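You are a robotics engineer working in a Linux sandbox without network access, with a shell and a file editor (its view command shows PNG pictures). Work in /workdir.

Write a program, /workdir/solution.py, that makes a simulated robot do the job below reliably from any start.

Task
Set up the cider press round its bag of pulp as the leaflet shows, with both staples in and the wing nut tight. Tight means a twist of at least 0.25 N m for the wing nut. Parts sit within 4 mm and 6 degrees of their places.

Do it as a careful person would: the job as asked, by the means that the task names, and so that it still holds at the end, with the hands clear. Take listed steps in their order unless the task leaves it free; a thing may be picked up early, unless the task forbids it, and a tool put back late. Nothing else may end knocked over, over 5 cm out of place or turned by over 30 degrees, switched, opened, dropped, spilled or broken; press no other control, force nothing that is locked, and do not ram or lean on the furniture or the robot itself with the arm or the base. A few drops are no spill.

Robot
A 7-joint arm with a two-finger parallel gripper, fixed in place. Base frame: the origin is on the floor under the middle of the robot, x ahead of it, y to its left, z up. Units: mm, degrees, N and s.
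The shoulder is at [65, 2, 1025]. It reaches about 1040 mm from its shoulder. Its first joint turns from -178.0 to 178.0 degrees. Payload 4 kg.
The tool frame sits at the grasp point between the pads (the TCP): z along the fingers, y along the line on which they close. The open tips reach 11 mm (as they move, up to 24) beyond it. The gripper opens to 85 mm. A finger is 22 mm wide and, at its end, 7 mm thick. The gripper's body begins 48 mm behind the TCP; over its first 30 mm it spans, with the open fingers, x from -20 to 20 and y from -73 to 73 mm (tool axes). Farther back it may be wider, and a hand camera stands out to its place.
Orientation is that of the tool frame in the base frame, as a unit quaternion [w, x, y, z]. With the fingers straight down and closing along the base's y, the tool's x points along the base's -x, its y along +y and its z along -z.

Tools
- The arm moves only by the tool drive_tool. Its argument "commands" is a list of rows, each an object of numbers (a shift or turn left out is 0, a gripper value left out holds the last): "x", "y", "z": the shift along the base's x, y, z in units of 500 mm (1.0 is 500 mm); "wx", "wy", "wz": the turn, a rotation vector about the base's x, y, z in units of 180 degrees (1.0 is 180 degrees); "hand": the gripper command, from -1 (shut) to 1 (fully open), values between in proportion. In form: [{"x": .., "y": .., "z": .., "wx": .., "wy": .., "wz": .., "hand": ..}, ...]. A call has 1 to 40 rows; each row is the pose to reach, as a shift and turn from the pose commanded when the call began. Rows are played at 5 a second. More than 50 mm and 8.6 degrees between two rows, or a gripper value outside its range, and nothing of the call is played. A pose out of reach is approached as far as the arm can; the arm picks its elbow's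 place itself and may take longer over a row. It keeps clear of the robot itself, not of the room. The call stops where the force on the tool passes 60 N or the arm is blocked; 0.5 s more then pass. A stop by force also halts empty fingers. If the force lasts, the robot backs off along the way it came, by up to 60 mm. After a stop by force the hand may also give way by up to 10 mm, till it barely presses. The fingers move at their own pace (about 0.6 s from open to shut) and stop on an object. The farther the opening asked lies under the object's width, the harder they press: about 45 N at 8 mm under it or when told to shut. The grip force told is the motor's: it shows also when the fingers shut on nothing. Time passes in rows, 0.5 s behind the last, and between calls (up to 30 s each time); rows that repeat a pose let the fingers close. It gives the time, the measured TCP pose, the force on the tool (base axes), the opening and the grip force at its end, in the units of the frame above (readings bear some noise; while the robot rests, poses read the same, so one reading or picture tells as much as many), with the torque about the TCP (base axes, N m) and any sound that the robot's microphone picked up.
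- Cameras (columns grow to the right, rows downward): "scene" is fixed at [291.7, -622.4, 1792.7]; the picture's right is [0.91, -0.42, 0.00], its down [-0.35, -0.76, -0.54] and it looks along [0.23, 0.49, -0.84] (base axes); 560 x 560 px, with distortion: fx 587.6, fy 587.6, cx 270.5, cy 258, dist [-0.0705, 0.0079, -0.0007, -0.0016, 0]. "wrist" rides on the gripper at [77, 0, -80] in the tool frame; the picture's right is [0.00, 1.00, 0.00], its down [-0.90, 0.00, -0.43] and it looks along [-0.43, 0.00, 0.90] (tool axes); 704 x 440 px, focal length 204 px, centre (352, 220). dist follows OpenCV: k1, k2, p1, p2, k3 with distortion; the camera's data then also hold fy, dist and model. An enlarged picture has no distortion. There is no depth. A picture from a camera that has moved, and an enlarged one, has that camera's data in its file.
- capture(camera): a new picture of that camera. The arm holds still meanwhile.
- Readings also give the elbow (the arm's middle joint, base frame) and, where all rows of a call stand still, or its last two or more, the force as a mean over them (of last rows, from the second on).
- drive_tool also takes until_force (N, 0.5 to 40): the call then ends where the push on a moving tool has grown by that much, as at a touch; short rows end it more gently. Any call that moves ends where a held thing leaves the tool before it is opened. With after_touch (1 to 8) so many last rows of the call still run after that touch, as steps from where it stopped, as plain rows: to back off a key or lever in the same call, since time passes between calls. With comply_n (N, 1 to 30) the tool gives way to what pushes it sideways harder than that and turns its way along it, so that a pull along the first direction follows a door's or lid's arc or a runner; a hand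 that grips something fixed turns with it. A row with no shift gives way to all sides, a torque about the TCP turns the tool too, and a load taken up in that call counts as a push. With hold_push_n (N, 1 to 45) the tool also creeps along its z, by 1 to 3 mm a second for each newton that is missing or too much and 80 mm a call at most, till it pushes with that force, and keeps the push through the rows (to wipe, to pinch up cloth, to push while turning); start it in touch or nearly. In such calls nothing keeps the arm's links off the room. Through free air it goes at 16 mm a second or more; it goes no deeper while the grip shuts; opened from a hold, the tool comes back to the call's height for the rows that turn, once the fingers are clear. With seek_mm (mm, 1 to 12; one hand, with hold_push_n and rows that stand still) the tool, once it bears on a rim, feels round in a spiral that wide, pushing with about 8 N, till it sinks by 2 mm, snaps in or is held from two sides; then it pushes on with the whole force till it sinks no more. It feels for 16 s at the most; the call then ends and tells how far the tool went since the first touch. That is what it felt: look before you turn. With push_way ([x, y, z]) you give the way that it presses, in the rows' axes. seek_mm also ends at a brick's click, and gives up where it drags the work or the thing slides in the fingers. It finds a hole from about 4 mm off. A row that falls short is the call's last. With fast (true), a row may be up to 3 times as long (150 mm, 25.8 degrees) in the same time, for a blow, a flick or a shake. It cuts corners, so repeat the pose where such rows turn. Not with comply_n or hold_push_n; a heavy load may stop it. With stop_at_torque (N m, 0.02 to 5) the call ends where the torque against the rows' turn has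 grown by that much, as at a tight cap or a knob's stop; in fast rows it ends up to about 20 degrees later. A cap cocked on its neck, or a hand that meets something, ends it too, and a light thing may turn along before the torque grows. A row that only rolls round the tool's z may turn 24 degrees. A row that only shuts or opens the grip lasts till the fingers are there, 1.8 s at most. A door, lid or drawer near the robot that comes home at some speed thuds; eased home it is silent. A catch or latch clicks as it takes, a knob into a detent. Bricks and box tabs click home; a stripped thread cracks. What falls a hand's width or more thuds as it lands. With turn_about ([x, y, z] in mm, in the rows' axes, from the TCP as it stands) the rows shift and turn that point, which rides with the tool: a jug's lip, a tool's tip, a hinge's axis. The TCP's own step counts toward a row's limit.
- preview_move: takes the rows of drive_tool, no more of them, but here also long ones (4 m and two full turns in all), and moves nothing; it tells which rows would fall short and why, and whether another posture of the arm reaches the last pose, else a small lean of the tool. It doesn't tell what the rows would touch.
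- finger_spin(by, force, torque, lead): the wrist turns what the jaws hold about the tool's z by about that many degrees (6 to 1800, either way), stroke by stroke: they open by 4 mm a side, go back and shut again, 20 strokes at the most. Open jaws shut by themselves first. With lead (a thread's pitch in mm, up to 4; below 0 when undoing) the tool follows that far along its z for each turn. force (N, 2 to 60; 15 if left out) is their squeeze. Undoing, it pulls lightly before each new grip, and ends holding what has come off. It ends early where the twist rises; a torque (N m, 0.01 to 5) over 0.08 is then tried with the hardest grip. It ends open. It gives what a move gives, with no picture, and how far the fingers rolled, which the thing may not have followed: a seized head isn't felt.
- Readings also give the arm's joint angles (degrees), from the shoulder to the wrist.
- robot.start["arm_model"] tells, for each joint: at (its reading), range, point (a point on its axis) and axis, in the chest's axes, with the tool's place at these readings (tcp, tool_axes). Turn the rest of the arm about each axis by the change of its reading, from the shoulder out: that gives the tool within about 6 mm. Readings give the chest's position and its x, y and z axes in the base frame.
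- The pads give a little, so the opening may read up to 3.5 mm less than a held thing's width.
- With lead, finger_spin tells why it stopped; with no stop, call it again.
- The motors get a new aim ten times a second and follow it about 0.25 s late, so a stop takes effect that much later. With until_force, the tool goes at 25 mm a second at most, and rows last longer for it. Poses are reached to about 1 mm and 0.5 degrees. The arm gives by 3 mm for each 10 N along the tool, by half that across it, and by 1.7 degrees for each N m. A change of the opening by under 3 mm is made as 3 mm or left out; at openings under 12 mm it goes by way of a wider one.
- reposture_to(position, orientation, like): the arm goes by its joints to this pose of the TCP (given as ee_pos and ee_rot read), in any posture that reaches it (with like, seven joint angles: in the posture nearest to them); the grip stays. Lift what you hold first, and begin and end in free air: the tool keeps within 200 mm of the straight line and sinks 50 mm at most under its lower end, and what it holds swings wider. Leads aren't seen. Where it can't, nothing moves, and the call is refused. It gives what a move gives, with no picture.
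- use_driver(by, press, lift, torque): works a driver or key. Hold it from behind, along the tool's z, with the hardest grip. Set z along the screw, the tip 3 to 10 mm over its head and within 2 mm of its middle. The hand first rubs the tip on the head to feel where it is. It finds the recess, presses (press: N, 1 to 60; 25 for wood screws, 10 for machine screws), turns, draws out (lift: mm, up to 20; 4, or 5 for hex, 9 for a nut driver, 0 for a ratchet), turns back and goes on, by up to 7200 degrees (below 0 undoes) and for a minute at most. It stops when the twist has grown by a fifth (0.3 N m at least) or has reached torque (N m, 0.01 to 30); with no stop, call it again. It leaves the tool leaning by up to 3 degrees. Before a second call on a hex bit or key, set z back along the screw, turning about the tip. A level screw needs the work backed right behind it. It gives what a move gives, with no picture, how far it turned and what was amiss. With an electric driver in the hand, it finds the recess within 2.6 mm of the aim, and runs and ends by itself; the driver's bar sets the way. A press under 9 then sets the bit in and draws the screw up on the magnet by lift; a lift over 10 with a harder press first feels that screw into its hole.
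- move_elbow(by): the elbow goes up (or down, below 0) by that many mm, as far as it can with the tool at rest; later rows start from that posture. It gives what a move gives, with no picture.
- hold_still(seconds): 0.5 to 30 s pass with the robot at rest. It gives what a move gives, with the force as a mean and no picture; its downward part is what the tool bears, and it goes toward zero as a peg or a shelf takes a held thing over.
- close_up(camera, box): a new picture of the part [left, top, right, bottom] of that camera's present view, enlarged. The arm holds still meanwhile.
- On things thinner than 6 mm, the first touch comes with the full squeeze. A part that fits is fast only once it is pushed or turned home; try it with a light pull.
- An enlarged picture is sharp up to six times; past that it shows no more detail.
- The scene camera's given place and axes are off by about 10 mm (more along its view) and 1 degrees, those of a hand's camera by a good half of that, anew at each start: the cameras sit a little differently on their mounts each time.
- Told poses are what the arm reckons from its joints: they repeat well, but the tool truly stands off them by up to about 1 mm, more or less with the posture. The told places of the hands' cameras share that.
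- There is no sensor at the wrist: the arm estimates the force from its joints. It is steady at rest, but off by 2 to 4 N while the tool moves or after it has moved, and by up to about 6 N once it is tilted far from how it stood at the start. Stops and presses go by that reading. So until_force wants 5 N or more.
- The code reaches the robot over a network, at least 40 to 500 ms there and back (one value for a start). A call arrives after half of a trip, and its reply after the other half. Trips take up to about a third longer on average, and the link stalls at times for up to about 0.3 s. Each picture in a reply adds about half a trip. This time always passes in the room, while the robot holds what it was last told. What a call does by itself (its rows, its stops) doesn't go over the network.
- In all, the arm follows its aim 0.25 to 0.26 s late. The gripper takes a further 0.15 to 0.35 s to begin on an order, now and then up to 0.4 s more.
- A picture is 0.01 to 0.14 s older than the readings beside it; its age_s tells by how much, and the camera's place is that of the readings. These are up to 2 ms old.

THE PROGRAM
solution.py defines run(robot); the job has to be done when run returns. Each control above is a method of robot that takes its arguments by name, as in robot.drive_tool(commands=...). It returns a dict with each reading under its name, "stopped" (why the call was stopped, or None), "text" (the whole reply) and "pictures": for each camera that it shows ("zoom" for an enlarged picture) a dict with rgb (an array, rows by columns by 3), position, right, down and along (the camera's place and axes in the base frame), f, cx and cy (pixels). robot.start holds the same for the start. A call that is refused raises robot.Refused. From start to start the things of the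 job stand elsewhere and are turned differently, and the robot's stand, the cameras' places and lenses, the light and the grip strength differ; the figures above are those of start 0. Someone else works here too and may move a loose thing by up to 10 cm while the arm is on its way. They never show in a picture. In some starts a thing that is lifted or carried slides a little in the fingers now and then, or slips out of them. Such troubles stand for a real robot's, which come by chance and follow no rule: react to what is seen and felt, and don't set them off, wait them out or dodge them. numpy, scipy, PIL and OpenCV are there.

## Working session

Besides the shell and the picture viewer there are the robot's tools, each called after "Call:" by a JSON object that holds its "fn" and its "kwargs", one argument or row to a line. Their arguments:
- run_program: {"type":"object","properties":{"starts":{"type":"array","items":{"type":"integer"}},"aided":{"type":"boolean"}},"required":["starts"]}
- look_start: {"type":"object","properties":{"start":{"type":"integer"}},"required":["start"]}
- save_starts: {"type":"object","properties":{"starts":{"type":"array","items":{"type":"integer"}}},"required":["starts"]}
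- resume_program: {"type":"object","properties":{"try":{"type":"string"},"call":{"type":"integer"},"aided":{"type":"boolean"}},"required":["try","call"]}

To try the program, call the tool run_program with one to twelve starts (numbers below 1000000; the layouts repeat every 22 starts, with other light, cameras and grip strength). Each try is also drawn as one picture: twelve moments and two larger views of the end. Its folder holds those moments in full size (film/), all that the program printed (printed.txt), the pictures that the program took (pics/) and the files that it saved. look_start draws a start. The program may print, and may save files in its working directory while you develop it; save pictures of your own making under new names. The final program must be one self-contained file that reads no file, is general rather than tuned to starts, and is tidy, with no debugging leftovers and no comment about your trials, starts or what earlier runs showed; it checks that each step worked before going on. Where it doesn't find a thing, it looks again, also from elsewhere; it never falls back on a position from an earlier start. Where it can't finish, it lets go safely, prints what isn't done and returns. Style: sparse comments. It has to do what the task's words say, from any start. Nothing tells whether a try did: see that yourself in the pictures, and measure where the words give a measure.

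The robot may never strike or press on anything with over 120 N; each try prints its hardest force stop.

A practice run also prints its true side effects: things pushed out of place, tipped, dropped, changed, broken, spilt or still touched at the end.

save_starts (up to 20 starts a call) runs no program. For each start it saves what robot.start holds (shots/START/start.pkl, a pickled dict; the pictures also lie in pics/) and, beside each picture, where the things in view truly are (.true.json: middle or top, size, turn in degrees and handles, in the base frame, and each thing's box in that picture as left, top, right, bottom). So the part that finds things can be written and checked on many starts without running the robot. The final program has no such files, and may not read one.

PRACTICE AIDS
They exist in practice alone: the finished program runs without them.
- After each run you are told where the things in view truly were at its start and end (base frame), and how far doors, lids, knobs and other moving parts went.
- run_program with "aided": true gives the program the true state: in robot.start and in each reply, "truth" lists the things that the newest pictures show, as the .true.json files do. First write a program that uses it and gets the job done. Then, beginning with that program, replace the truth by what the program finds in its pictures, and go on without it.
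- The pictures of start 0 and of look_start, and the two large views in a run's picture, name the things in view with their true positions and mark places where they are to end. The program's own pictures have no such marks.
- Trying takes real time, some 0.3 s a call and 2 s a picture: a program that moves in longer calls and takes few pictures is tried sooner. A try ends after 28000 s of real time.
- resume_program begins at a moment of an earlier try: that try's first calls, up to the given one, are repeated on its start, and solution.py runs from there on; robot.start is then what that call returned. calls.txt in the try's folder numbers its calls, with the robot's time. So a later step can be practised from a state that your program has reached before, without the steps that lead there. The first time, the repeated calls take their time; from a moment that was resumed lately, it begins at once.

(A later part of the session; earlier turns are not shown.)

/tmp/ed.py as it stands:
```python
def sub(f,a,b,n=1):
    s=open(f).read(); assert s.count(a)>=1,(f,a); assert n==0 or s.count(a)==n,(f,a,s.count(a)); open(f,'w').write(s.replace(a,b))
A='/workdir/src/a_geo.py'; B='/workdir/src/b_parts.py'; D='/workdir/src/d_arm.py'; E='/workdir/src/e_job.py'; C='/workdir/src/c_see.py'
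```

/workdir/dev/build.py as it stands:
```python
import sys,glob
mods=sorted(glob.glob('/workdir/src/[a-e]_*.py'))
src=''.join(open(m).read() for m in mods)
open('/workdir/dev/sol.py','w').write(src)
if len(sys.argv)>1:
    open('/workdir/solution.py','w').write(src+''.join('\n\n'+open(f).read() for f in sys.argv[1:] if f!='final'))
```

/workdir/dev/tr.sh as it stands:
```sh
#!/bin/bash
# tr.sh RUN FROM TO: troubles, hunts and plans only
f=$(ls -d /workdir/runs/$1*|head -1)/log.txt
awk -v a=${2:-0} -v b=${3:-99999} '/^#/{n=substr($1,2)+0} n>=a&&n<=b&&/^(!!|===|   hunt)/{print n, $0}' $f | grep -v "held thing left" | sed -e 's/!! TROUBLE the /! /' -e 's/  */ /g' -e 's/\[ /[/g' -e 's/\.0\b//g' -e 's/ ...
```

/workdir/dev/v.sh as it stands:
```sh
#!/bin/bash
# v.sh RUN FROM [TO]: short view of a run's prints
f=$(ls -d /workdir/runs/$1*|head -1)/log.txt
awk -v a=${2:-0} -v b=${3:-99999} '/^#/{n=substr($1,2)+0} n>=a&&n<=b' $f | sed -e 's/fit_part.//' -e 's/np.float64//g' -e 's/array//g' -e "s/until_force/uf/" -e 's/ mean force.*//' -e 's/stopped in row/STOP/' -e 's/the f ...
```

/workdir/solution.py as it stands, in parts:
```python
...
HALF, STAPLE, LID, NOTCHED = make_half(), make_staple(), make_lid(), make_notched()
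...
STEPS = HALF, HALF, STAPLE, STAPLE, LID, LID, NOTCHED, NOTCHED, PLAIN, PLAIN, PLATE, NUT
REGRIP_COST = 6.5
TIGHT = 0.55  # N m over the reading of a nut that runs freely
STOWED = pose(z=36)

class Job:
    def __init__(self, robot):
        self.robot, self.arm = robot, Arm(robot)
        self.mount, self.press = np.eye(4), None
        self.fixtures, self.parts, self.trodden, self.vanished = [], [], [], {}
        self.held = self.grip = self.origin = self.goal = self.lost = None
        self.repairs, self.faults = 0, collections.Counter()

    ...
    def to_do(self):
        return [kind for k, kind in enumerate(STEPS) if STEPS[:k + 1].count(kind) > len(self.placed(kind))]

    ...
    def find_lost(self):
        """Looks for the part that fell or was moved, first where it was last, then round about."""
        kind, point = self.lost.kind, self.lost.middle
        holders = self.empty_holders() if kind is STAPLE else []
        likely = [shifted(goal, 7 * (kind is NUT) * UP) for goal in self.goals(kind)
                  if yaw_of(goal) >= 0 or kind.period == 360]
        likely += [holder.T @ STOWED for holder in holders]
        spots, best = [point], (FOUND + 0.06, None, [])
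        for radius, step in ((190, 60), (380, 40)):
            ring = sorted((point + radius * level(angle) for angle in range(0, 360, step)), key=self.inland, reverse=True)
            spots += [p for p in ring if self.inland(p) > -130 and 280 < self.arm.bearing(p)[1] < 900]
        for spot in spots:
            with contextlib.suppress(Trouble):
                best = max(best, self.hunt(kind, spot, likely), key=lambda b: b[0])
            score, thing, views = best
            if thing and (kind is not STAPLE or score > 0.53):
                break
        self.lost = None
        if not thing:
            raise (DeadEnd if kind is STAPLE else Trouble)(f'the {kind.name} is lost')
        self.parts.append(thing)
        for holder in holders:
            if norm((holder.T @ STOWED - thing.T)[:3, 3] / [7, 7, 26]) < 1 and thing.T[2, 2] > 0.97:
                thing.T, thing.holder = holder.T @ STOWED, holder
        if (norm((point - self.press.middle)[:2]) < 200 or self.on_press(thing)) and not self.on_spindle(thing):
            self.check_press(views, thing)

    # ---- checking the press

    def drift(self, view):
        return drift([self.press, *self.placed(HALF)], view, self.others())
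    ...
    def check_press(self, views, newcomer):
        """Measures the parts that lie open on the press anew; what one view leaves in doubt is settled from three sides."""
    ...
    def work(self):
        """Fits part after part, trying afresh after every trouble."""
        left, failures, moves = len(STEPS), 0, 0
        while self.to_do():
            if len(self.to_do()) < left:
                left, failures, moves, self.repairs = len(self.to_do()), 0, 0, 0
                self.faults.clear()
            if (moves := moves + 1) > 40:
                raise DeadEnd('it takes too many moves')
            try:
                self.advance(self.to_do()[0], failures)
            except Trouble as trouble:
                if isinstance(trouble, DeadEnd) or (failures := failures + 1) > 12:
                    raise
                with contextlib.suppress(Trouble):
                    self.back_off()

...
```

Call:
{"fn": "run_program", "kwargs": {
  "starts": [18,3,19,21]
}}

```text
start 18: the program ran to its end; ended at 2010 s after 714 calls; force stops 0; side effects: none; picture: runs/041_start18/film.png
truly, at the start (base frame, mm): basket half middle [715.0, -150.0, 791.0], turned 90.0 degrees; locking staple middle [447.0, -180.0, 772.0], turned -90.0 degrees; half lid middle [481.0, -264.0, 757.0], turned -72.0 degrees; notched block middle [449.0, 444.0, 753.0], turned 177.0 degrees; plain block middle [625.0, 408.0, 752.0], turned 160.0 degrees; basket half middle [650.0, 156.0, 791.0], turned 75.0 degrees; locking staple middle [447.0, 180.0, 772.0], turned -90.0 degrees; half lid middle [657.0, -444.0, 757.0], turned -98.0 degrees; notched block middle [501.0, 243.0, 753.0], turned -87.0 degrees; plain block middle [742.0, 276.0,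 752.0], turned 170.0 degrees; pressure plate middle [527.0, -397.0, 751.0], turned -157.0 degrees; wing nut middle [727.0, 60.0, 758.0], turned -177.0 degrees
truly, at the end (base frame, mm): basket half middle [565.0, 41.0, 823.0], turned 90.0 degrees; locking staple middle [476.0, 1.0, 870.0], turned -87.0 degrees; half lid middle [565.0, -38.0, 879.0], turned -90.0 degrees; notched block middle [538.0, 0.0, 891.0], turned 90.0 degrees; plain block middle [564.0, 24.0, 910.0], turned -180.0 degrees; basket half middle [566.0, -40.0, 823.0], turned -91.0 degrees; locking staple middle [656.0, -1.0, 870.0], turned 92.0 degrees; half lid middle [566.0, 40.0, 879.0], turned 90.0 degrees; notched block middle [594.0, 0.0, 891.0], turned -90.0 degrees; plain block middle [565.0, -24.0, 910.0], turned -180.0 degrees; pressure plate middle [565.0, 0.0, 933.0], turned 111.0 degrees; wing nut middle [565.0, 0.0, 962.0], turned 136.0 degrees
#36 basket half left the fingers; #133 staple left the fingers; #199 staple left the fingers; #239 staple left the fingers; #264 staple left the fingers; #288 fingers did not close on the staple; #447 notched block left the fingers; #573 wing nut left the fingers [9 troubles]

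start 3: the program ran to its end; ended at 1729 s after 606 calls; force stops 0; side effects: none; picture: runs/041_start3/film.png
truly, at the start (base frame, mm): basket half middle [685.0, -183.0, 791.0], turned 91.0 degrees; locking staple middle [447.0, -180.0, 772.0], turned -90.0 degrees; half lid middle [513.0, -320.0, 757.0], turned -163.0 degrees; notched block middle [497.0, 336.0, 753.0], turned 99.0 degrees; plain block middle [438.0, 309.0, 752.0], turned -85.0 degrees; basket half middle [697.0, 208.0, 791.0], turned 9.0 degrees; locking staple middle [447.0, 180.0, 772.0], turned -90.0 degrees; half lid middle [670.0, -492.0, 757.0], turned -86.0 degrees; notched block middle [595.0, 196.0, 753.0], turned -106.0 degrees; plain block middle [646.0, 424.0, 752.0], turned -71.0 degrees; pressure plate middle [855.0, -204.0, 751.0], turned -68.0 degrees; wing nut middle [702.0, -300.0, 758.0], turned -32.0 degrees
truly, at the end (base frame, mm): basket half middle [566.0, 40.0, 823.0], turned 90.0 degrees; locking staple middle [656.0, 0.0, 870.0], turned -91.0 degrees; half lid middle [566.0, -39.0, 879.0], turned -90.0 degrees; notched block middle [538.0, -1.0, 891.0], turned -90.0 degrees; plain block middle [566.0, 23.0, 910.0], turned -180.0 degrees; basket half middle [565.0, -41.0, 823.0], turned -90.0 degrees; locking staple middle [476.0, 0.0, 870.0], turned -90.0 degrees; half lid middle [565.0, 39.0, 879.0], turned 90.0 degrees; notched block middle [594.0, -1.0, 891.0], turned 90.0 degrees; plain block middle [565.0, -24.0, 910.0], turned -180.0 degrees; pressure plate middle [566.0, 0.0, 933.0], turned 142.0 degrees; wing nut middle [565.0, 0.0, 962.0], turned 143.0 degrees; leaflet middle [891.0, 177.0, 873.0], turned -93.0 degrees
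#84 staple left the fingers; #122 fingers did not close on the staple; #275 notched block left the fingers; #364 wing nut left the fingers [4 troubles]

start 19: the program ran to its end; ended at 10441 s after 2623 calls; force stops 0; side effects: cp staple0 on the floor; picture: runs/041_start19/film.png
truly, at the start (base frame, mm): basket half middle [665.0, -217.0, 791.0], turned -21.0 degrees; locking staple middle [397.0, -230.0, 772.0], turned -90.0 degrees; half lid middle [511.0, -248.0, 757.0], turned 6.0 degrees; notched block middle [353.0, 225.0, 753.0], turned -101.0 degrees; plain block middle [382.0, 56.0, 752.0], turned 43.0 degrees; basket half middle [543.0, 115.0, 791.0], turned 86.0 degrees; locking staple middle [397.0, 130.0, 772.0], turned -90.0 degrees; half lid middle [448.0, -458.0, 757.0], turned 115.0 degrees; notched block middle [432.0, 290.0, 753.0], turned 57.0 degrees; plain block middle [544.0, 290.0, 752.0], turned 141.0 degrees; pressure plate middle [605.0, -431.0, 751.0], turned 112.0 degrees; wing nut middle [387.0, -327.0, 758.0], turned -72.0 degrees
truly, at the end (base frame, mm): basket half middle [513.0, -91.0, 823.0], turned -90.0 degrees; half lid middle [617.0, 145.0, 757.0], turned 0.0 degrees; notched block middle [353.0, 225.0, 753.0], turned -101.0 degrees; plain block middle [382.0, 56.0, 752.0], turned 43.0 degrees; basket half middle [518.0, -6.0, 826.0], turned 85.0 degrees; locking staple middle [422.0, -52.0, 870.0], turned -91.0 degrees; half lid middle [554.0, -193.0, 753.0], turned 110.0 degrees; notched block middle [432.0, 290.0, 753.0], turned 57.0 degrees; plain block middle [544.0, 290.0, 752.0], turned 141.0 degrees; pressure plate middle [605.0, -431.0, 751.0], turned 112.0 degrees;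 wing nut middle [387.0, -327.0, 758.0], turned -72.0 degrees; leaflet middle [864.0, 199.0, 873.0], turned -80.0 degrees
#69 staple left the fingers; #97 arm fell short of its goal; #106 arm fell short of its goal; #116 arm fell short of its goal; #132 staple did not go down into its place; #139 staple did not go down into its place; #2614 half lid did not go down into its place; #2622 Stopped: the half lid did not go down into its p [94 troubles]

start 21: the program ran to its end; ended at 2066 s after 708 calls; force stops 0; side effects: none; picture: runs/041_start21/film.png
truly, at the start (base frame, mm): basket half middle [715.0, -41.0, 791.0], turned -118.0 degrees; locking staple middle [447.0, -80.0, 772.0], turned -90.0 degrees; half lid middle [405.0, 114.0, 757.0], turned -159.0 degrees; notched block middle [416.0, 500.0, 753.0], turned 100.0 degrees; plain block middle [508.0, 451.0, 752.0], turned -82.0 degrees; basket half middle [641.0, 260.0, 791.0], turned -100.0 degrees; locking staple middle [447.0, 280.0, 772.0], turned -90.0 degrees; half lid middle [491.0, -281.0, 757.0], turned 19.0 degrees; notched block middle [490.0, 325.0, 753.0], turned -85.0 degrees; plain block middle [580.0, 462.0, 752.0], turned 82.0 degrees; pressure plate middle [675.0, -217.0, 751.0], turned 149.0 degrees; wing nut middle [665.0, -338.0, 758.0], turned -144.0 degrees
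truly, at the end (base frame, mm): basket half middle [566.0, 59.0, 823.0], turned -90.0 degrees; locking staple middle [476.0, 101.0, 870.0], turned 90.0 degrees; half lid middle [566.0, 140.0, 879.0], turned 90.0 degrees; notched block middle [538.0, 101.0, 891.0], turned 90.0 degrees; plain block middle [565.0, 77.0, 910.0], turned 180.0 degrees; basket half middle [566.0, 141.0, 823.0], turned 90.0 degrees; locking staple middle [656.0, 100.0, 870.0], turned 90.0 degrees; half lid middle [565.0, 61.0, 879.0], turned -90.0 degrees; notched block middle [593.0, 100.0, 891.0], turned -90.0 degrees; plain block middle [565.0, 124.0, 910.0], turned 0.0 degrees; pressure plate middle [565.0, 101.0, 933.0], turned 47.0 degrees; wing nut middle [565.0, 100.0, 962.0], turned -47.0 degrees
#69 staple left the fingers; #110 fingers did not close on the staple; #137 staple left the fingers; #194 staple left the fingers; #215 staple is not where it was; #271 staple left the fingers; #427 notched block left the fingers; #514 wing nut left the fingers [9 troubles]
```

```bash
cd /workdir; dev/v.sh 041_start19 64 72; dev/tr.sh 041_start19 69 700 | grep -v "hunt staple 0\.[012]" | head -70
```

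```text
#64 t160 work/advance/take/grasp/ease n15 {'uf': 10} p[397.4 -229.9 805. ] F[1.9 -0.7 1.8] M[0.2, 0.23, -0.04] gap 26.4 gf 0.0 q[-11 37 34 113 -32 40 -25] 
#65 pic26 work/advance/take/grasp
 fit staple holder 0.89 moved [-0. 0.1 -0. ] [0. 0. 0.3] at [396.4 -229.9 757.9] yaw 90.1 tilt 0.1
#66 t163 work/advance/take/grasp n4 p[397.6 -229.9 805.3] F[2.4 -0.6 1.6] M[0.17, 0.27, -0.03] gap 8.0 gf 32.7 q[-11 37 34 113 -32 40 -25] 
#67 t165 work/advance/take/go/go n7 p[397.7 -229.5 855.4] F[2.3 1.3 -0.5] M[-0.22, 0.23, 0.01] gap 8.0 gf 32.9 q[-7 32 40 111 -28 47 -28] 
#68 t167 /advance/set_in_place/bring/carry/unwind n0 {'by': 250} p[397.8 -229.8 855.3] F[1.8 1.8 2.9] M[-0.28, 0.11, 0.08] gap 8.0 gf 32.9 q[-24 28 14 110 -10 43 -46] out of reach, approached as far as the arm 
#69 t170 k/advance/set_in_place/bring/carry/go/go n12 p[425.4 -49.5 952.5] F[1.9 -1.3 1.7] M[0.28, 0.09, 0.1] gap 22.0 gf 0.1 q[3 14 13 109 -4 57 -78] 
!! INJECT staple at [425. -49. 953.]
!! TROUBLE the arm was stopped on its way (the held thing left the tool)
!! TROUBLE the staple left the fingers
#70 t172 work/back_off n4 p[425.5 -49.7 952.4] F[1.9 -1.4 1.8] M[0.28, 0.09, 0.1] gap 26.0 gf 0.0 q[3 14 13 109 -4 57 -78] 
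#71 t175 work/back_off n9 p[425.4 -49.4 1022.3] F[3.1 1.3 0.3] M[-0.17, 0.3, 0.0] gap 26.0 gf 0.1 q[4 10 13 100 -2 70 -80] 
#72 t179 t/hunt/look_round/look_down/travel/go/go n16 p[364.2 -41.9 1113.9] F[3. 1.3 1.2] M[-0.15, 0.39, -0.06] gap 26.0 gf 0.1 q[2 -4 9 98 1 82 -1] 
69 !! INJECT staple at [425 -49 953]
69 ! staple left the fingers
77 hunt staple 0.40 [426 -76 902] lie 3; 0.39 [426 -76 901] lie 3; 0.34 [428 -87 884] lie 2 7s TRUE []
77 hunt staple 0.40 [429 -77 876] lie 0; 0.37 [427 -76 886] lie 0; 0.36 [427 -66 907] lie 3 17s TRUE []
97 ! arm fell short of its goal
97 hunt staple 0.52 [425 -76 898] lie 3; 0.51 [425 -76 898] lie 3; 0.43 [432 -72 895] lie 3 5s TRUE []
97 hunt staple 0.57 [427 -78 880] lie 0; 0.52 [425 -66 906] lie 3; 0.51 [425 -66 906] lie 3 9s TRUE []
106 ! arm fell short of its goal
106 hunt staple 0.53 [426 -76 897] lie 3; 0.52 [425 -76 896] lie 3; 0.40 [438 -41 874] lie 0 5s TRUE []
106 hunt staple 0.53 [427 -79 879] lie 0; 0.51 [427 -79 879] lie 0; 0.43 [442 -73 872] lie 1 10s TRUE []
116 ! arm fell short of its goal
116 hunt staple 0.52 [425 -76 897] lie 3; 0.52 [425 -75 898] lie 3; 0.42 [441 -76 875] lie 1 5s TRUE []
116 hunt staple 0.55 [427 -79 879] lie 0; 0.54 [425 -72 903] lie 3; 0.54 [427 -78 880] lie 0 10s TRUE []
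132 ! staple did not go down into its place
139 ! staple did not go down into its place
146 ! staple did not go down into its place
153 ! staple did not go down into its place
160 ! staple did not go down into its place
173 hunt staple 0.60 [406 -174 745] lie 1; 0.51 [396 -163 764] lie 3; 0.46 [396 -166 759] lie 2 6s TRUE []
186 hunt staple 0.75 [405 -176 746] lie 1; 0.66 [404 -175 744] lie 1; 0.54 [413 -180 759] lie 2 6s TRUE []
212 !! INJECT staple at [439 58 973]
212 ! staple left the fingers
220 hunt staple 0.37 [551 6 885] lie 3; 0.32 [550 12 877] lie 1; 0.32 [411 123 774] lie 3 5s TRUE []
220 hunt staple 0.35 [528 31 871] lie 1; 0.33 [549 11 876] lie 2; 0.33 [533 18 869] lie 0 17s TRUE []
228 ! arm fell short of its goal
228 hunt staple 0.38 [565 -6 871] lie 2; 0.36 [548 12 861] lie 2; 0.36 [551 18 855] lie 1 4s TRUE []
228 hunt staple 0.40 [542 38 798] lie 3; 0.38 [552 8 862] lie 2; 0.37 [550 21 863] lie 1 9s TRUE []
238 hunt staple 0.37 [505 30 856] lie 1; 0.36 [522 27 865] lie 1; 0.35 [529 31 860] lie 1 5s TRUE []
238 hunt staple 0.38 [505 30 860] lie 1; 0.37 [571 -19 873] lie 3; 0.36 [526 28 854] lie 1 9s TRUE []
246 hunt staple 0.39 [562 -5 868] lie 2; 0.38 [528 27 861] lie 1; 0.37 [548 9 865] lie 2 5s TRUE []
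246 hunt staple 0.38 [549 23 870] lie 1; 0.37 [538 39 783] lie 0; 0.35 [531 29 852] lie 1 9s TRUE []
256 hunt staple 0.38 [500 30 863] lie 1; 0.37 [525 25 864] lie 1; 0.36 [541 37 813] lie 3 4s TRUE []
256 hunt staple 0.38 [549 17 866] lie 1; 0.37 [540 39 805] lie 2; 0.36 [525 29 862] lie 1 9s TRUE []
265 hunt staple 0.38 [596 -50 880] lie 1; 0.33 [595 -18 878] lie 1; 0.30 [581 -22 875] lie 2 6s TRUE []
265 hunt staple 0.41 [588 -27 898] lie 2; 0.39 [587 -29 894] lie 0; 0.38 [597 -42 880] lie 1 17s TRUE []
279 ! arm fell short of its goal
279 hunt staple 0.44 [558 4 880] lie 3; 0.42 [597 -50 879] lie 1; 0.37 [556 5 875] lie 0 6s TRUE []
279 hunt staple 0.48 [594 -53 900] lie 3; 0.47 [594 -48 898] lie 3; 0.46 [594 -41 870] lie 0 11s TRUE []
288 ! arm fell short of its goal
288 hunt staple 0.43 [594 -47 886] lie 2; 0.43 [596 -50 878] lie 1; 0.40 [594 -48 885] lie 2 5s TRUE []
288 hunt staple 0.44 [591 -53 876] lie 1; 0.44 [596 -46 878] lie 1; 0.42 [595 -50 891] lie 1 10s TRUE []
297 ! arm fell short of its goal
297 hunt staple 0.39 [595 -24 878] lie 1; 0.37 [581 -72 880] lie 2; 0.37 [583 -60 886] lie 0 5s TRUE []
297 hunt staple 0.42 [587 -41 900] lie 3; 0.41 [597 -50 877] lie 1; 0.40 [591 -52 876] lie 1 9s TRUE []
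305 hunt staple 0.31 [418 -213 779] lie 3; 0.31 [537 -219 764] lie 3; 0.30 [537 -219 764] lie 3 7s TRUE []
305 hunt staple 0.36 [530 -207 768] lie 0; 0.31 [531 -211 776] lie 0; 0.31 [531 -211 776] lie 0 18s TRUE []
327 hunt staple 0.31 [542 -236 771] lie 2; 0.17 [535 -227 781] lie 0; 0.13 [528 -215 765] lie 0 6s TRUE []
342 hunt staple 0.35 [422 132 776] lie 3; 0.32 [421 131 784] lie 0; 0.31 [419 124 769] lie 2 5s TRUE []
342 hunt staple 0.36 [421 135 776] lie 2; 0.34 [428 125 784] lie 0; 0.33 [423 120 777] lie 2 16s TRUE []
353 hunt staple 0.31 [414 121 766] lie 3; 0.20 [401 126 777] lie 1; 0.20 [416 102 762] lie 3 4s TRUE []
353 hunt staple 0.37 [412 121 777] lie 3; 0.37 [412 125 779] lie 3; 0.35 [412 120 759] lie 2 9s TRUE []
362 hunt staple 0.37 [413 125 767] lie 2; 0.32 [413 127 767] lie 0; 0.27 [411 128 760] lie 2 4s TRUE []
362 hunt staple 0.30 [411 122 776] lie 3; 0.26 [411 121 773] lie 3; 0.26 [411 140 770] lie 0 10s TRUE []
371 hunt staple 0.34 [412 120 777] lie 3; 0.32 [412 120 778] lie 3; 0.31 [411 125 763] lie 2 5s TRUE []
371 hunt staple 0.31 [412 130 757] lie 2; 0.29 [422 96 773] lie 2; 0.23 [401 124 782] lie 1 9s TRUE []
382 hunt staple 0.38 [412 120 766] lie 3; 0.35 [412 121 765] lie 3; 0.35 [412 123 766] lie 2 4s TRUE []
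382 hunt staple 0.33 [412 125 772] lie 3; 0.31 [412 124 780] lie 3; 0.28 [410 128 761] lie 2 10s TRUE []
400 hunt staple 0.30 [412 128 763] lie 2; 0.29 [409 122 762] lie 2; 0.26 [405 98 768] lie 0 5s TRUE []
400 hunt staple 0.32 [412 121 776] lie 3; 0.30 [412 121 779] lie 3; 0.27 [466 47 763] lie 3 10s TRUE []
415 hunt staple 0.34 [444 -30 898] lie 2; 0.33 [452 -18 897] lie 0; 0.33 [440 -18 898] lie 3 5s TRUE []
415 hunt staple 0.42 [455 -18 881] lie 2; 0.34 [457 8 884] lie 1; 0.32 [444 -8 870] lie 1 16s TRUE []
422 ! arm fell short of its goal
422 hunt staple 0.45 [448 -27 890] lie 3; 0.45 [450 -25 886] lie 0; 0.41 [454 -11 886] lie 2 5s TRUE []
422 hunt staple 0.48 [448 -26 887] lie 2; 0.47 [437 -30 905] lie 2; 0.47 [437 -38 896] lie 0 10s TRUE []
431 ! arm fell short of its goal
431 hunt staple 0.51 [448 -25 892] lie 3; 0.49 [449 -21 896] lie 3; 0.48 [440 -47 897] lie 0 5s TRUE []
431 hunt staple 0.49 [444 -33 905] lie 3; 0.47 [436 -20 878] lie 0; 0.47 [449 -19 897] lie 2 9s TRUE []
440 ! arm fell short of its goal
440 hunt staple 0.43 [439 -23 901] lie 3; 0.42 [439 -23 902] lie 3; 0.38 [436 -29 881] lie 2 5s TRUE []
440 hunt staple 0.44 [452 -11 896] lie 3; 0.44 [452 -11 896] lie 3; 0.42 [436 -17 868] lie 0 10s TRUE []
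```

View /workdir/runs/041_start19/film.png

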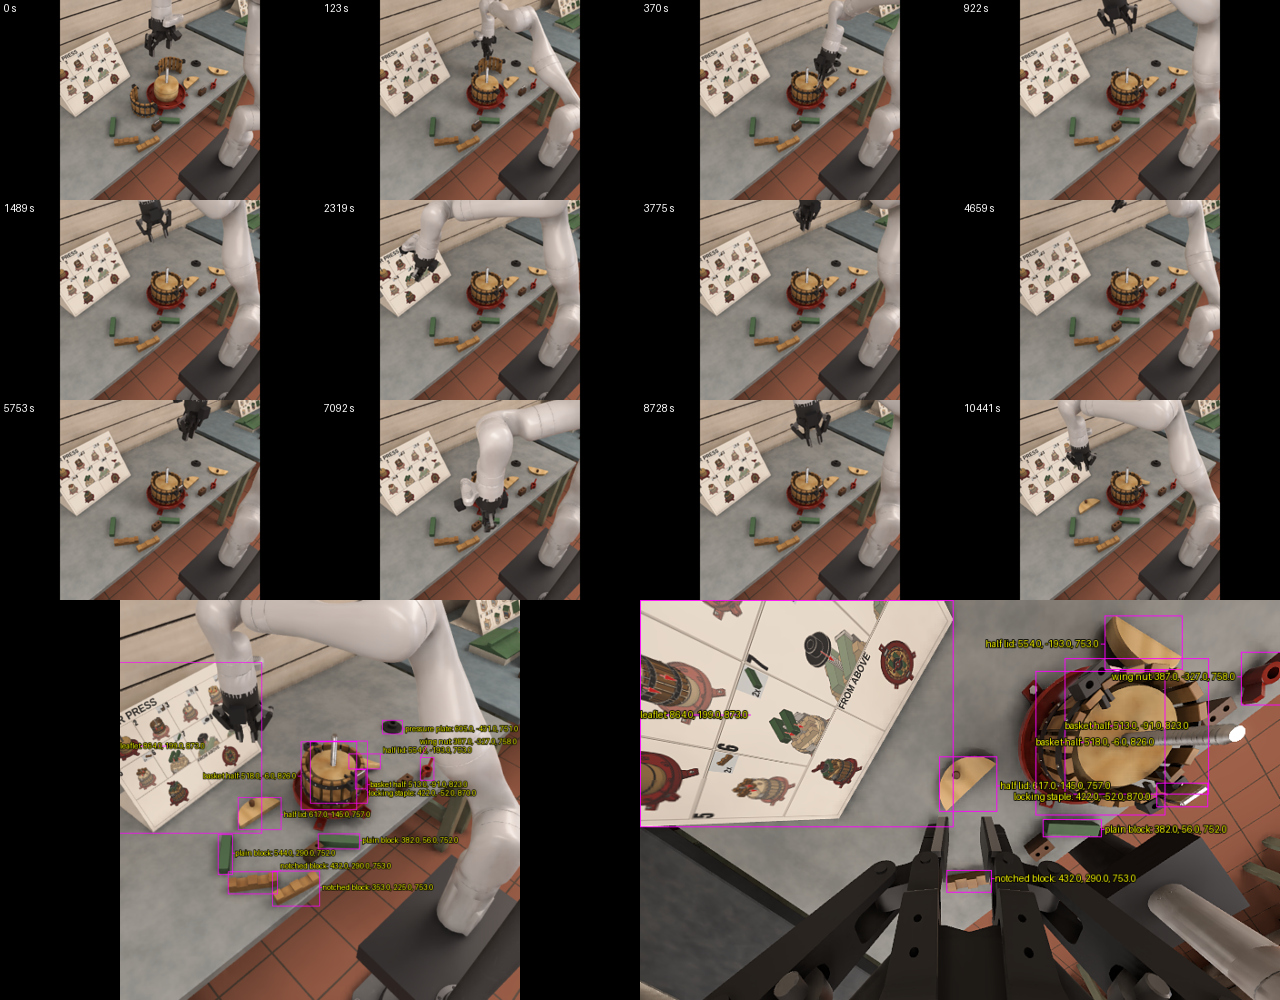

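```bash
cd /workdir; cp final_v2.py solution.py; grep -n "^!!" runs/041_start19/log.txt | grep -v "fell short" | awk -F: '{print $2 $3}' | uniq -c | head -40; echo; dev/tr.sh 041_start19 0 3000 | grep -v "hunt staple\|fell short" | head -40; ls -la --time-style=full-iso runs/041_start*/printed.txt
```

```text
      1 !! INJECT staple at [425. -49. 953.]
      1 !! TROUBLE the arm was stopped on its way (the held thing left the tool)
      1 !! TROUBLE the staple left the fingers
      5 !! TROUBLE the staple did not go down into its place
      1 !! INJECT staple at [439.  58. 973.]
      1 !! TROUBLE the arm was stopped on its way (the held thing left the tool)
      1 !! TROUBLE the staple left the fingers
      1 !! TROUBLE the staple is not where it was
      1 !! TROUBLE the staple is not seen on the press
      1 !! TROUBLE the staple is not where it was
      1 !! TROUBLE a move was refused (it found no way there; nothing moved)
      1 !! TROUBLE the staple is not where it was
      1 !! TROUBLE the staple is not seen on the press
      1 !! INJECT half lid at [ 518. -155.  940.]
      1 !! TROUBLE the arm was stopped on its way (the held thing left the tool)
      1 !! TROUBLE the half lid left the fingers
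      4 !! TROUBLE the half lid did not go down into its place
      1 !! TROUBLE the half lid is not where it was
      7 !! TROUBLE the half lid did not go down into its place

69 !! INJECT staple at [425 -49 953]
69 ! staple left the fingers
132 ! staple did not go down into its place
139 ! staple did not go down into its place
146 ! staple did not go down into its place
153 ! staple did not go down into its place
160 ! staple did not go down into its place
212 !! INJECT staple at [439 58 973]
212 ! staple left the fingers
685 ! staple is not where it was
897 ! staple is not seen on the press
1349 ! staple is not where it was
1367 !! TROUBLE a move was refused (it found no way there; nothing moved)
1795 ! staple is not where it was
1964 ! staple is not seen on the press
2440 !! INJECT half lid at [518 -155 940]
2440 ! half lid left the fingers
2448 hunt half lid 0.64 [557 -191 758] lie 2; 0.50 [560 -193 766] lie 0; 0.35 [557 -193 767] lie 0 8s TRUE []
2467 ! half lid did not go down into its place
2473 ! half lid did not go down into its place
2493 ! half lid did not go down into its place
2499 ! half lid did not go down into its place
2512 ! half lid is not where it was
2520 hunt half lid 0.78 [667 225 756] lie 0; 0.50 [671 220 753] lie 2; 0.40 [666 232 756] lie 0 7s TRUE []
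2539 ! half lid did not go down into its place
2545 ! half lid did not go down into its place
2564 ! half lid did not go down into its place
2570 ! half lid did not go down into its place
2589 ! half lid did not go down into its place
2595 ! half lid did not go down into its place
2614 ! half lid did not go down into its place
-rw-r--r-- 1 agent agent 277 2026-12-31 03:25:25.647622272 +0000 runs/041_start18/printed.txt
-rw-r--r-- 1 agent agent 331 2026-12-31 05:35:09.699638566 +0000 runs/041_start19/printed.txt
-rw-r--r-- 1 agent agent 275 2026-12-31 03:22:29.115628846 +0000 runs/041_start21/printed.txt
-rw-r--r-- 1 agent agent 152 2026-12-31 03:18:17.689781313 +0000 runs/041_start3/printed.txt
```

```bash
cd /workdir; n=$(grep -n "plan half lid" runs/041_start19/log.txt | head -1 | cut -d: -f1); sed -n "$((n-45)),$((n))p" runs/041_start19/log.txt | cut -c1-170; dev/v.sh 041_start19 117 140 | cut -c1-190
```

```text
   fit staple 0.43 moved [2.6 2.3 0. ] [-0.   0.  -0.9] at [765.5 394.3 755.9] yaw -95.0 tilt 90.0
#2405 t9804 xamine/look_round/look_down/travel/go/go n12  p[ 622.4  313.1 1042.6] F[-0.6  0.6  0.6] M[0.02, 0.0, 0.09] gap 26.0 gf 0.0 q[27 30 -4 72  3 54 -2]  
#2406 pic967 d_lost/hunt/examine/look_round/look_down
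#2407 t9809 xamine/look_round/look_down/travel/go/go n20  p[ 705.9  206.2 1022.1] F[-0.2  0.9  0.3] M[-0.19, -0.01, 0.2] gap 26.0 gf 0.0 q[-10  47 -36  56   0  65  76]  
#2408 pic968 d_lost/hunt/examine/look_round/look_down
#2409 t9811 amine/look_round/look_down/travel/unwind n0 {'by': 250} p[ 705.6  206.4 1022.2] F[0.3 0.6 0.5] M[-0.01, -0.06, 0.13] gap 26.0 gf 0.1 q[ -2  43 -16  57 -18  66
#2410 t9818 xamine/look_round/look_down/travel/go/go n29  p[ 575.   440.9 1021.8] F[-2.1  1.9  1.7] M[-0.29, -0.09, 0.0] gap 26.0 gf 0.0 q[ 68  44  36  58   1  65 -76]  
#2411 pic969 d_lost/hunt/examine/look_round/look_down
#2412 t9821 ne/examine_steel/look_down/travel/unwind n0 {'by': 250} p[ 574.8  440.7 1022.2] F[0.4 1.2 2.2] M[0.0, 0.21, 0.03] gap 26.0 gf 0.1 q[ 57  42  10  58  22  67 -8
#2413 t9826 ine/examine_steel/look_down/travel/go/go n21  p[ 597.9  299.8 1087. ] F[0.4 0.9 1.2] M[-0.12, 0.06, 0.02] gap 26.0 gf 0.1 q[ 27  53 -13  15  12 114  -2]  
#2414 pic970 ost/hunt/examine/examine_steel/look_down
   fit staple 0.46 moved [-0.3  0.1  0.4] [ 0.9 -1.1  1.2] at [762.5 393.2 769.1] yaw -163.2 tilt 157.4
   hunt staple 0.19 [743. 392. 803.] lie 2; 0.17 [768. 403. 768.] lie 2; 0.14 [750. 393. 772.] lie 3 4s TRUE []
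   hunt staple 0.40 [757. 392. 770.] lie 2; 0.34 [757. 399. 768.] lie 2; 0.34 [760. 397. 767.] lie 3 10s TRUE []
   fit staple 0.30 moved [ 4.6 -8.5 -0. ] [-0.   0.  -1.2] at [761.7 383.7 755.9] yaw -165.3 tilt 90.0
#2415 t9845 xamine/look_round/look_down/travel/go/go n15  p[ 596.7  308.  1048.2] F[ 2.2  1.9 -0.7] M[-0.14, 0.19, 0.13] gap 26.0 gf 0.1 q[ 18  28 -19  76  12  54  -8]  
#2416 pic971 d_lost/hunt/examine/look_round/look_down
#2417 t9850 xamine/look_round/look_down/travel/go/go n20  p[ 682.9  201.1 1027.6] F[ 0.6  0.4 -1.4] M[0.11, -0.03, 0.23] gap 26.0 gf 0.2 q[-16  46 -49  62  10  63  70]  
#2418 pic972 d_lost/hunt/examine/look_round/look_down
#2419 t9853 amine/look_round/look_down/travel/unwind n0 {'by': 250} p[ 682.7  201.  1028. ] F[ 0.  -1.  -0.4] M[0.04, -0.09, 0.21] gap 26.0 gf 0.1 q[  1  39  -8  63 -25  
#2420 t9860 xamine/look_round/look_down/travel/go/go n29  p[ 549.7  434.4 1026.8] F[1.1 2.4 1.7] M[-0.3, 0.34, 0.01] gap 26.0 gf 0.1 q[ 73  42  41  64  -1  63 -74]  
#2421 pic973 d_lost/hunt/examine/look_round/look_down
#2422 t9862 ne/examine_steel/look_down/travel/unwind n0 {'by': 250} p[ 549.7  435.1 1027. ] F[1.4 2.  0.6] M[-0.21, 0.24, 0.02] gap 26.0 gf 0.1 q[ 64  39  20  63  15  64 
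#2423 t9867 ine/examine_steel/look_down/travel/go/go n21  p[ 590.7  303.4 1092.1] F[1.2 1.  1.1] M[-0.15, 0.2, 0.04] gap 26.0 gf 0.1 q[ 29  51  -4  18   3 113  -1]  
#2424 pic974 ost/hunt/examine/examine_steel/look_down
   fit staple 0.23 moved [ 1.7 -0.4 -7. ] [-1.1 -1.4 -2. ] at [739.5 388.2 766.9] yaw 2.5 tilt 26.3
   hunt staple 0.29 [771. 397. 763.] lie 2; 0.18 [751. 392. 762.] lie 3; 0.18 [751. 396. 767.] lie 3 5s TRUE []
   hunt staple 0.43 [765. 394. 773.] lie 0; 0.42 [765. 394. 772.] lie 0; 0.37 [759. 400. 770.] lie 0 9s TRUE []
   fit staple 0.38 moved [ 2.2 -1.  -0. ] [-0.   0.   0.4] at [767.1 392.7 765.7] yaw 16.5 tilt 0.0
#2425 t9887 xamine/look_round/look_down/travel/go/go n15  p[ 629.   315.8 1091. ] F[-0.9  0.1  0.9] M[-0.03, -0.13, 0.18] gap 26.0 gf 0.0 q[26 30 -5 63  3 63 -2]  
#2426 pic975 d_lost/hunt/examine/look_round/look_down
#2427 t9892 xamine/look_round/look_down/travel/go/go n20  p[ 713.5  209.2 1069.2] F[-0.3  1.7 -1.5] M[-0.01, -0.1, -0.04] gap 26.0 gf 0.0 q[ -6  46 -32  47  -3  73  75]  
#2428 pic976 d_lost/hunt/examine/look_round/look_down
#2429 t9899 xamine/look_round/look_down/travel/go/go n29  p[ 582.6  444.  1069. ] F[ 0.   1.9 -0.3] M[-0.26, -0.07, 0.08] gap 26.0 gf 0.1 q[ 54  42   5  48  24  76 -85]  
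#2430 pic977 d_lost/hunt/examine/look_round/look_down
#2431 t9904 ine/examine_steel/look_down/travel/go/go n18  p[ 566.3  280.5 1134.1] F[0.5 2.4 0.5] M[-0.35, 0.07, -0.04] gap 26.0 gf 0.0 q[ 26  46 -12  21   9 115  -2]  
#2432 pic978 ost/hunt/examine/examine_steel/look_down
   fit staple 0.21 moved [ 2.2  3.6 -5.9] [-1.7  3.  -0.1] at [772.7 398.7 809.8] yaw 30.3 tilt 115.3
   hunt staple 0.19 [739. 392. 792.] lie 2; 0.18 [765. 402. 771.] lie 2; 0.17 [754. 369. 751.] lie 1 4s TRUE []
   hunt staple 0.42 [760. 401. 769.] lie 0; 0.41 [760. 401. 769.] lie 0; 0.36 [760. 397. 765.] lie 3 9s TRUE []
   fit staple 0.35 moved [ 5.9 -7.9 -0. ] [-0.   0.  -1.9] at [766.3 392.6 765.7] yaw -163.2 tilt 0.0
   drift [-0.   0.1 -0.2]
   drift [ 0.1 -0.1  0.2]
   drift [-0.1  0.1 -0.1]
   fit staple 0.48 moved [-0.2  0.5 -3.2] [-0.3 -0.3 -0.1] at [605.8 -47.6 862.5] yaw 90.4 tilt 3.9
   plan half lid [ 510.3 -247.6  756.9] cost 0.12 (array([48. , -0. , 44.3]), 33, array([-28.2, 521.6, 784.2,  -0. ,   0. , -10.6]), array([ -12.2,  464.9,  906.2,   -0. 
#117 t349 work/advance/take/travel/unwind n5 p[469.4 -15.6 1190.2] F[3. -0.5 2.3] M[0.21, 0.29, -0.01] gap 26.0 gf 0.0 q[17 25 28 52 -2 117 -28] out of reach, approached as far as the arm ca
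#118 t353 work/advance/take/travel/unwind n0 p[423. -57.2 1062.9] F[2.9 0.1 3.1] M[0.05, 0.33, 0.01] gap 26.0 gf 0.0 q[0 7 4 97 8 75 -85] 
#119 t356 work/advance/take/travel/go/go n7 p[423.4 -57.1 1005. ] F[3.2 -0.6 1.8] M[0.16, 0.36, 0.03] gap 26.0 gf 0.1 q[0 9 4 105 8 64 -86] 
#120 pic42 work/advance/take/grasp
 fit staple 0.73 moved [-0.6 0.8 -0.1] [-0.1 -0.2 4.9] at [426.3 -77.8 878.3] yaw 98.7 tilt 23.2
#121 t357 work/advance/take/grasp/go/go n2 p[421.7 -60.5 980.3] F[1.5 -0.3 2. ] M[0.02, 0.2, 0.07] gap 26.0 gf 0.0 q[0 10 3 109 8 58 -81] 
#122 t362 work/advance/take/grasp/ease n15 {'uf': 10} p[425.2 -69.1 911. ] F[3.3 -0.8 2.4] M[0.24, 0.47, 0.12] gap 26.0 gf 0.1 q[-3 16 1 116 10 45 -83] 
#123 pic43 work/advance/take/grasp
 fit staple 0.65 moved [-0.2 2.3 -0. ] [-0.2 0.2 -1.3] at [426.1 -75.6 878.2] yaw 97.6 tilt 23.3
#124 t363 work/advance/take/grasp/ease n2 {'uf': 10} p[425.2 -67. 911.2] F[4.1 1.6 3. ] M[-0.16, 0.58, 0.05] gap 26.0 gf 0.0 q[-3 17 2 116 10 46 -85] 
#125 t365 work/advance/take/grasp n4 p[425.2 -67. 911.1] F[4.2 1.6 2.9] M[-0.13, 0.59, 0.06] gap 8.0 gf 32.7 q[-3 17 2 116 10 46 -85] 
#126 t368 work/advance/take/go/go n7 p[425.2 -67.2 961.7] F[0.6 1.6 1.6] M[-0.15, -0.06, 0.01] gap 8.0 gf 32.5 q[-3 12 2 110 9 55 -83] 
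#127 t370 k/advance/set_in_place/bring/carry/go/go n8 p[425.2 -55.1 953. ] F[1.7 0.2 1. ] M[0.03, 0.24, 0.24] gap 8.0 gf 32.7 q[-19 18 2 106 -16 63 -61] 
#128 pic44 /advance/set_in_place/bring/inspect_hold
 fit staple 0.60 moved [0. -0.2 1.5] [1. -0.1 -0.2] at [424.3 -49.4 918.2] yaw 90.0 tilt 0.9
#129 t373 work/advance/set_in_place/bring/ease n7 {'uf': 8} p[426. -55.9 943.4] F[1.7 0.7 3.3] M[-0.27, 0.16, 0.2] gap 8.0 gf 33.0 q[-19 19 2 106 -16 62 -61] 
#130 pic45 /advance/set_in_place/bring/inspect_hold
 fit staple 0.64 moved [0. -0.1 1. ] [0.3 0. 0. ] at [424.9 -49.9 907.5] yaw 89.9 tilt 0.4
 drift [-0.2 0. 0.4]
#131 t375 work/advance/set_in_place/lower/ease n24 {'uf': 7} p[425.4 -56.9 943.3] F[2.6 0.6 2.7] M[-0.16, 0.3, 0.32] gap 8.0 gf 32.8 q[-19 19 2 106 -16 63 -61] STOP 5: touch
#132 t382 work/advance/set_in_place/lower n3 {'hold_push_n': 12, 'seek_mm': 5, 'push_way': [0, 0, -1]} p[427.7 -54. 936.5] F[2.9 1. 3.1] M[-0.01, 0.33, 0.27] gap 8.0 gf 33.3 q[-19 20 2 106 -
!! TROUBLE the staple did not go down into its place
#133 t385 work/back_off/ease n9 {'uf': 20} p[427.7 -54.3 996.4] F[3.2 0. 1.4] M[-0.13, 0.36, 0.18] gap 8.0 gf 32.6 q[-18 16 2 100 -16 72 -64] 
#134 t387 k/advance/set_in_place/bring/carry/go/go n6 p[426.1 -55.7 955. ] F[2.6 0.4 2.1] M[-0.11, 0.16, 0.28] gap 8.0 gf 32.8 q[-18 18 2 104 -16 65 -62] 
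#135 pic46 /advance/set_in_place/bring/inspect_hold
 fit staple 0.73 moved [-0. -0.2 -0.9] [0.9 -0.1 0.1] at [424.8 -50.2 920.2] yaw 89.7 tilt 0.6
#136 t390 work/advance/set_in_place/bring/ease n7 {'uf': 8} p[426.1 -55.2 942.9] F[3.7 1.3 0.4] M[-0.2, 0.44, 0.16] gap 8.0 gf 33.0 q[-18 19 2 106 -16 63 -61] 
#137 pic47 /advance/set_in_place/bring/inspect_hold
 fit staple 0.73 moved [0. 0.1 -2.3] [-0.2 -0.1 0.2] at [424.7 -50.3 910.1] yaw 89.5 tilt 0.4
 drift [-0.2 0.1 -0.3]
#138 t392 work/advance/set_in_place/lower/ease n24 {'uf': 7} p[425.9 -54.8 942. ] F[0.7 1.2 2.2] M[0.05, 0.0, 0.07] gap 8.0 gf 32.8 q[-18 20 2 105 -16 63 -61] STOP 3: touch
#139 t410 work/advance/set_in_place/lower n3 {'hold_push_n': 12, 'seek_mm': 5, 'push_way': [0, 0, -1]} p[427.5 -60.6 935.8] F[5.5 8. 8.4] M[0.39, 0.2, 0.11] gap 8.0 gf 32.9 q[-19 21 3 105 -1
!! TROUBLE the staple did not go down into its place
#140 t414 work/back_off/ease n9 {'uf': 20} p[426.9 -64.7 992.9] F[0.7 0. 0.4] M[-0.18, -0.03, 0.11] gap 8.0 gf 33.2 q[-18 17 4 99 -15 73 -63] 
```

```bash
cd /workdir; grep -n "^FOUND\|^ON_\|^END_ON\|^ASKEW\|^MEASURED" src/*.py; for f in runs/04[01]_start*/log.txt runs/03[789]_start*/log.txt; do awk '/^#.*pic.*advance\/set_in_place$/{f=1; next} /^#/{f=0} f&&/fit staple/{print}' $f; done | sed -e 's/  */ /g' -e 's/\[ /[/g' | awk '{print $3, $5,$6,$7, $(NF-4), $NF}' | sort | tr '\n' ';' | cut -c1-2600
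```

```text
src/c_see.py:5:ON_TABLE = (8, 8, 0, 0, 0, 7), (10, 10, 0.05, 0.02, 0.02, 10)
src/c_see.py:9:END_ON = (0, 0, 4, 0, 0, 0), (0.15, 0.4, 3, 0.5, 0.3, 0.5)
src/c_see.py:10:ON_PRESS = (4, 4, 0, 0, 0, 5), (4, 4, 2, 2, 2, 5)
src/c_see.py:11:ON_SPINDLE = (0, 0, 9, 0, 0, 16), (1, 1, 5, 1, 1, 8)
src/c_see.py:12:MEASURED = (3, 3, 0, 0, 0, 3), (2, 2, 0.4, 0.6, 0.6, 2)
src/c_see.py:13:ASKEW = (4, 4, 6, 0, 0, 0), (4, 4, 4, 5, 5, 5)
src/c_see.py:14:FOUND = 0.42
0.51 [0. -0. -1.8] 867.9] 0.1;0.55 [0.1 0.1 1.2] 871.2] 0.1;0.55 [0.2 0.1 -0.1] 869.3] 0.4;0.57 [-0. -0.5 -2.4] 867.6] 0.3;0.57 [0. 0.1 -1.8] 868.4] 0.0;0.60 [0.1 0.1 0.5] 871.1] 0.1;0.61 [-0.2 0.2 0.2] ] 0.3;0.61 [0.2 0. -1. 868.7] 0.5;0.62 [0.2 -0.1 -2. 868.2] 0.3;0.62 [0.3 0.2 -0.4] 869.2] 0.5;0.65 [0.1 -0. -1.4] 868.6] 0.1;0.65 [0.1 0. -1. 869.3] 0.2;0.65 [0.1 0.1 -2.3] 867.9] 0.2;0.67 [0.1 0.1 -1.4] 868.8] 0.2;0.68 [0.1 0. -1.4] 868.3] 0.1;0.68 [0.4 -0. -2.1] 868.4] 0.7;0.69 [0.1 0.1 -0.5] 869.2] 0.2;0.70 [0. -0.1 -2.1] 867.7] 0.1;0.70 [0.1 0.1 -1. 869.5] 0.1;0.70 [0.2 0.1 -0.6] 869.7] 0.3;0.70 [0.3 0.1 -1.6] 867.9] 0.5;0.71 [0.1 -0. -1.8] ] 0.2;0.71 [0.1 0.2 0.2] 869.8] 0.2;0.71 [0.4 -0. -2.1] 866.8] 0.7;0.71 [0.5 -0.1 -2.5] 867.8] 0.8;0.72 [0. -0.1 -3.9] 864.9] 0.1;0.73 [0.1 0. -3. 867.7] 0.2;0.73 [0.1 0.1 -2.4] 867.7] 0.3;0.73 [0.3 -0.2 -2.4] 867.6] 0.6;0.74 [0. 0.1 -1.5] 869.1] 0.1;0.74 [0.1 0.6 0.5] ] 0.4;0.75 [0.2 -0. -4.9] 863.7] 0.3;0.75 [0.3 -0. -4. 866.3] 0.5;0.76 [0.1 0.3 -1. 868.8] 0.2;0.77 [0.1 -0. -1.3] 869.1] 0.2;0.77 [0.1 -0.1 -2. 868.3] 0.2;0.78 [-0.1 -0.1 -4.3] 864.4] 0.2;0.79 [0.4 0. -2.6] 867.4] 0.5;0.81 [0.3 -0. -1.5] 867.3] 0.6;0.82 [0.2 -0.1 -2.3] ] 0.4;
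```

```bash
cd /workdir; cat > /tmp/e3.py <<'EOF'
exec(open('/tmp/ed.py').read())
sub(E,"""        for spot in spots:
            with contextlib.suppress(Trouble):
""","""        for spot in spots[:max(MOST_HUNTS - self.hunts, 1)]:
            self.hunts += 1
            with contextlib.suppress(Trouble):
""")
sub(E,"""            self.check_press(views, thing)

    # ---- checking the press""","""            self.check_press(views, thing)
        if kind is STAPLE:
            thing.place = None  # empty lugs look much like a seated staple: it counts only once the fingers have set it

    # ---- checking the press""")
sub(E,"""REGRIP_COST = 6.5
""","""REGRIP_COST = 6.5
MOST_HUNTS = 22
""")
sub(E,"self.repairs, self.faults = 0, collections.Counter()","self.repairs, self.hunts, self.faults = 0, 0, collections.Counter()")
sub(E,"left, failures, moves, self.repairs = len(self.to_do()), 0, 0, 0","left, failures, moves, self.repairs, self.hunts = len(self.to_do()), 0, 0, 0, 0")
EOF
python3 /tmp/e3.py; cd dev; python3 build.py final; cd ..; cp solution.py final_v3.py; cp -r src src_bak10; awk 'length>125{print FILENAME": "FNR": "length}' solution.py; python3 -m py_compile solution.py && echo ok; python3 -m pyflakes solution.py 2>&1 | head; grep -n "print(\|open(\|pickle\|truth" solution.py; grep -n "#" solution.py | grep -v "# ----" | cut -c1-150; wc -l solution.py; md5sum solution.py
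```

```text
ok
python3.13: No module named pyflakes
1947:        print(f'Stopped: {why}. Not fitted:', ', '.join(kind.name for kind in job.to_do()) or 'nothing')
397:# How a fit may move a thing (three shifts, three turns): the spans it searches, then the spreads it allows.
1207:TIGHT = 0.55  # N m over the reading of a nut that runs freely
1425:            thing.place = None  # empty lugs look much like a seated staple: it counts only once the fingers have set it
1947 solution.py
f98f10c0bc5ef65ab28379024f16bd7a  solution.py
```

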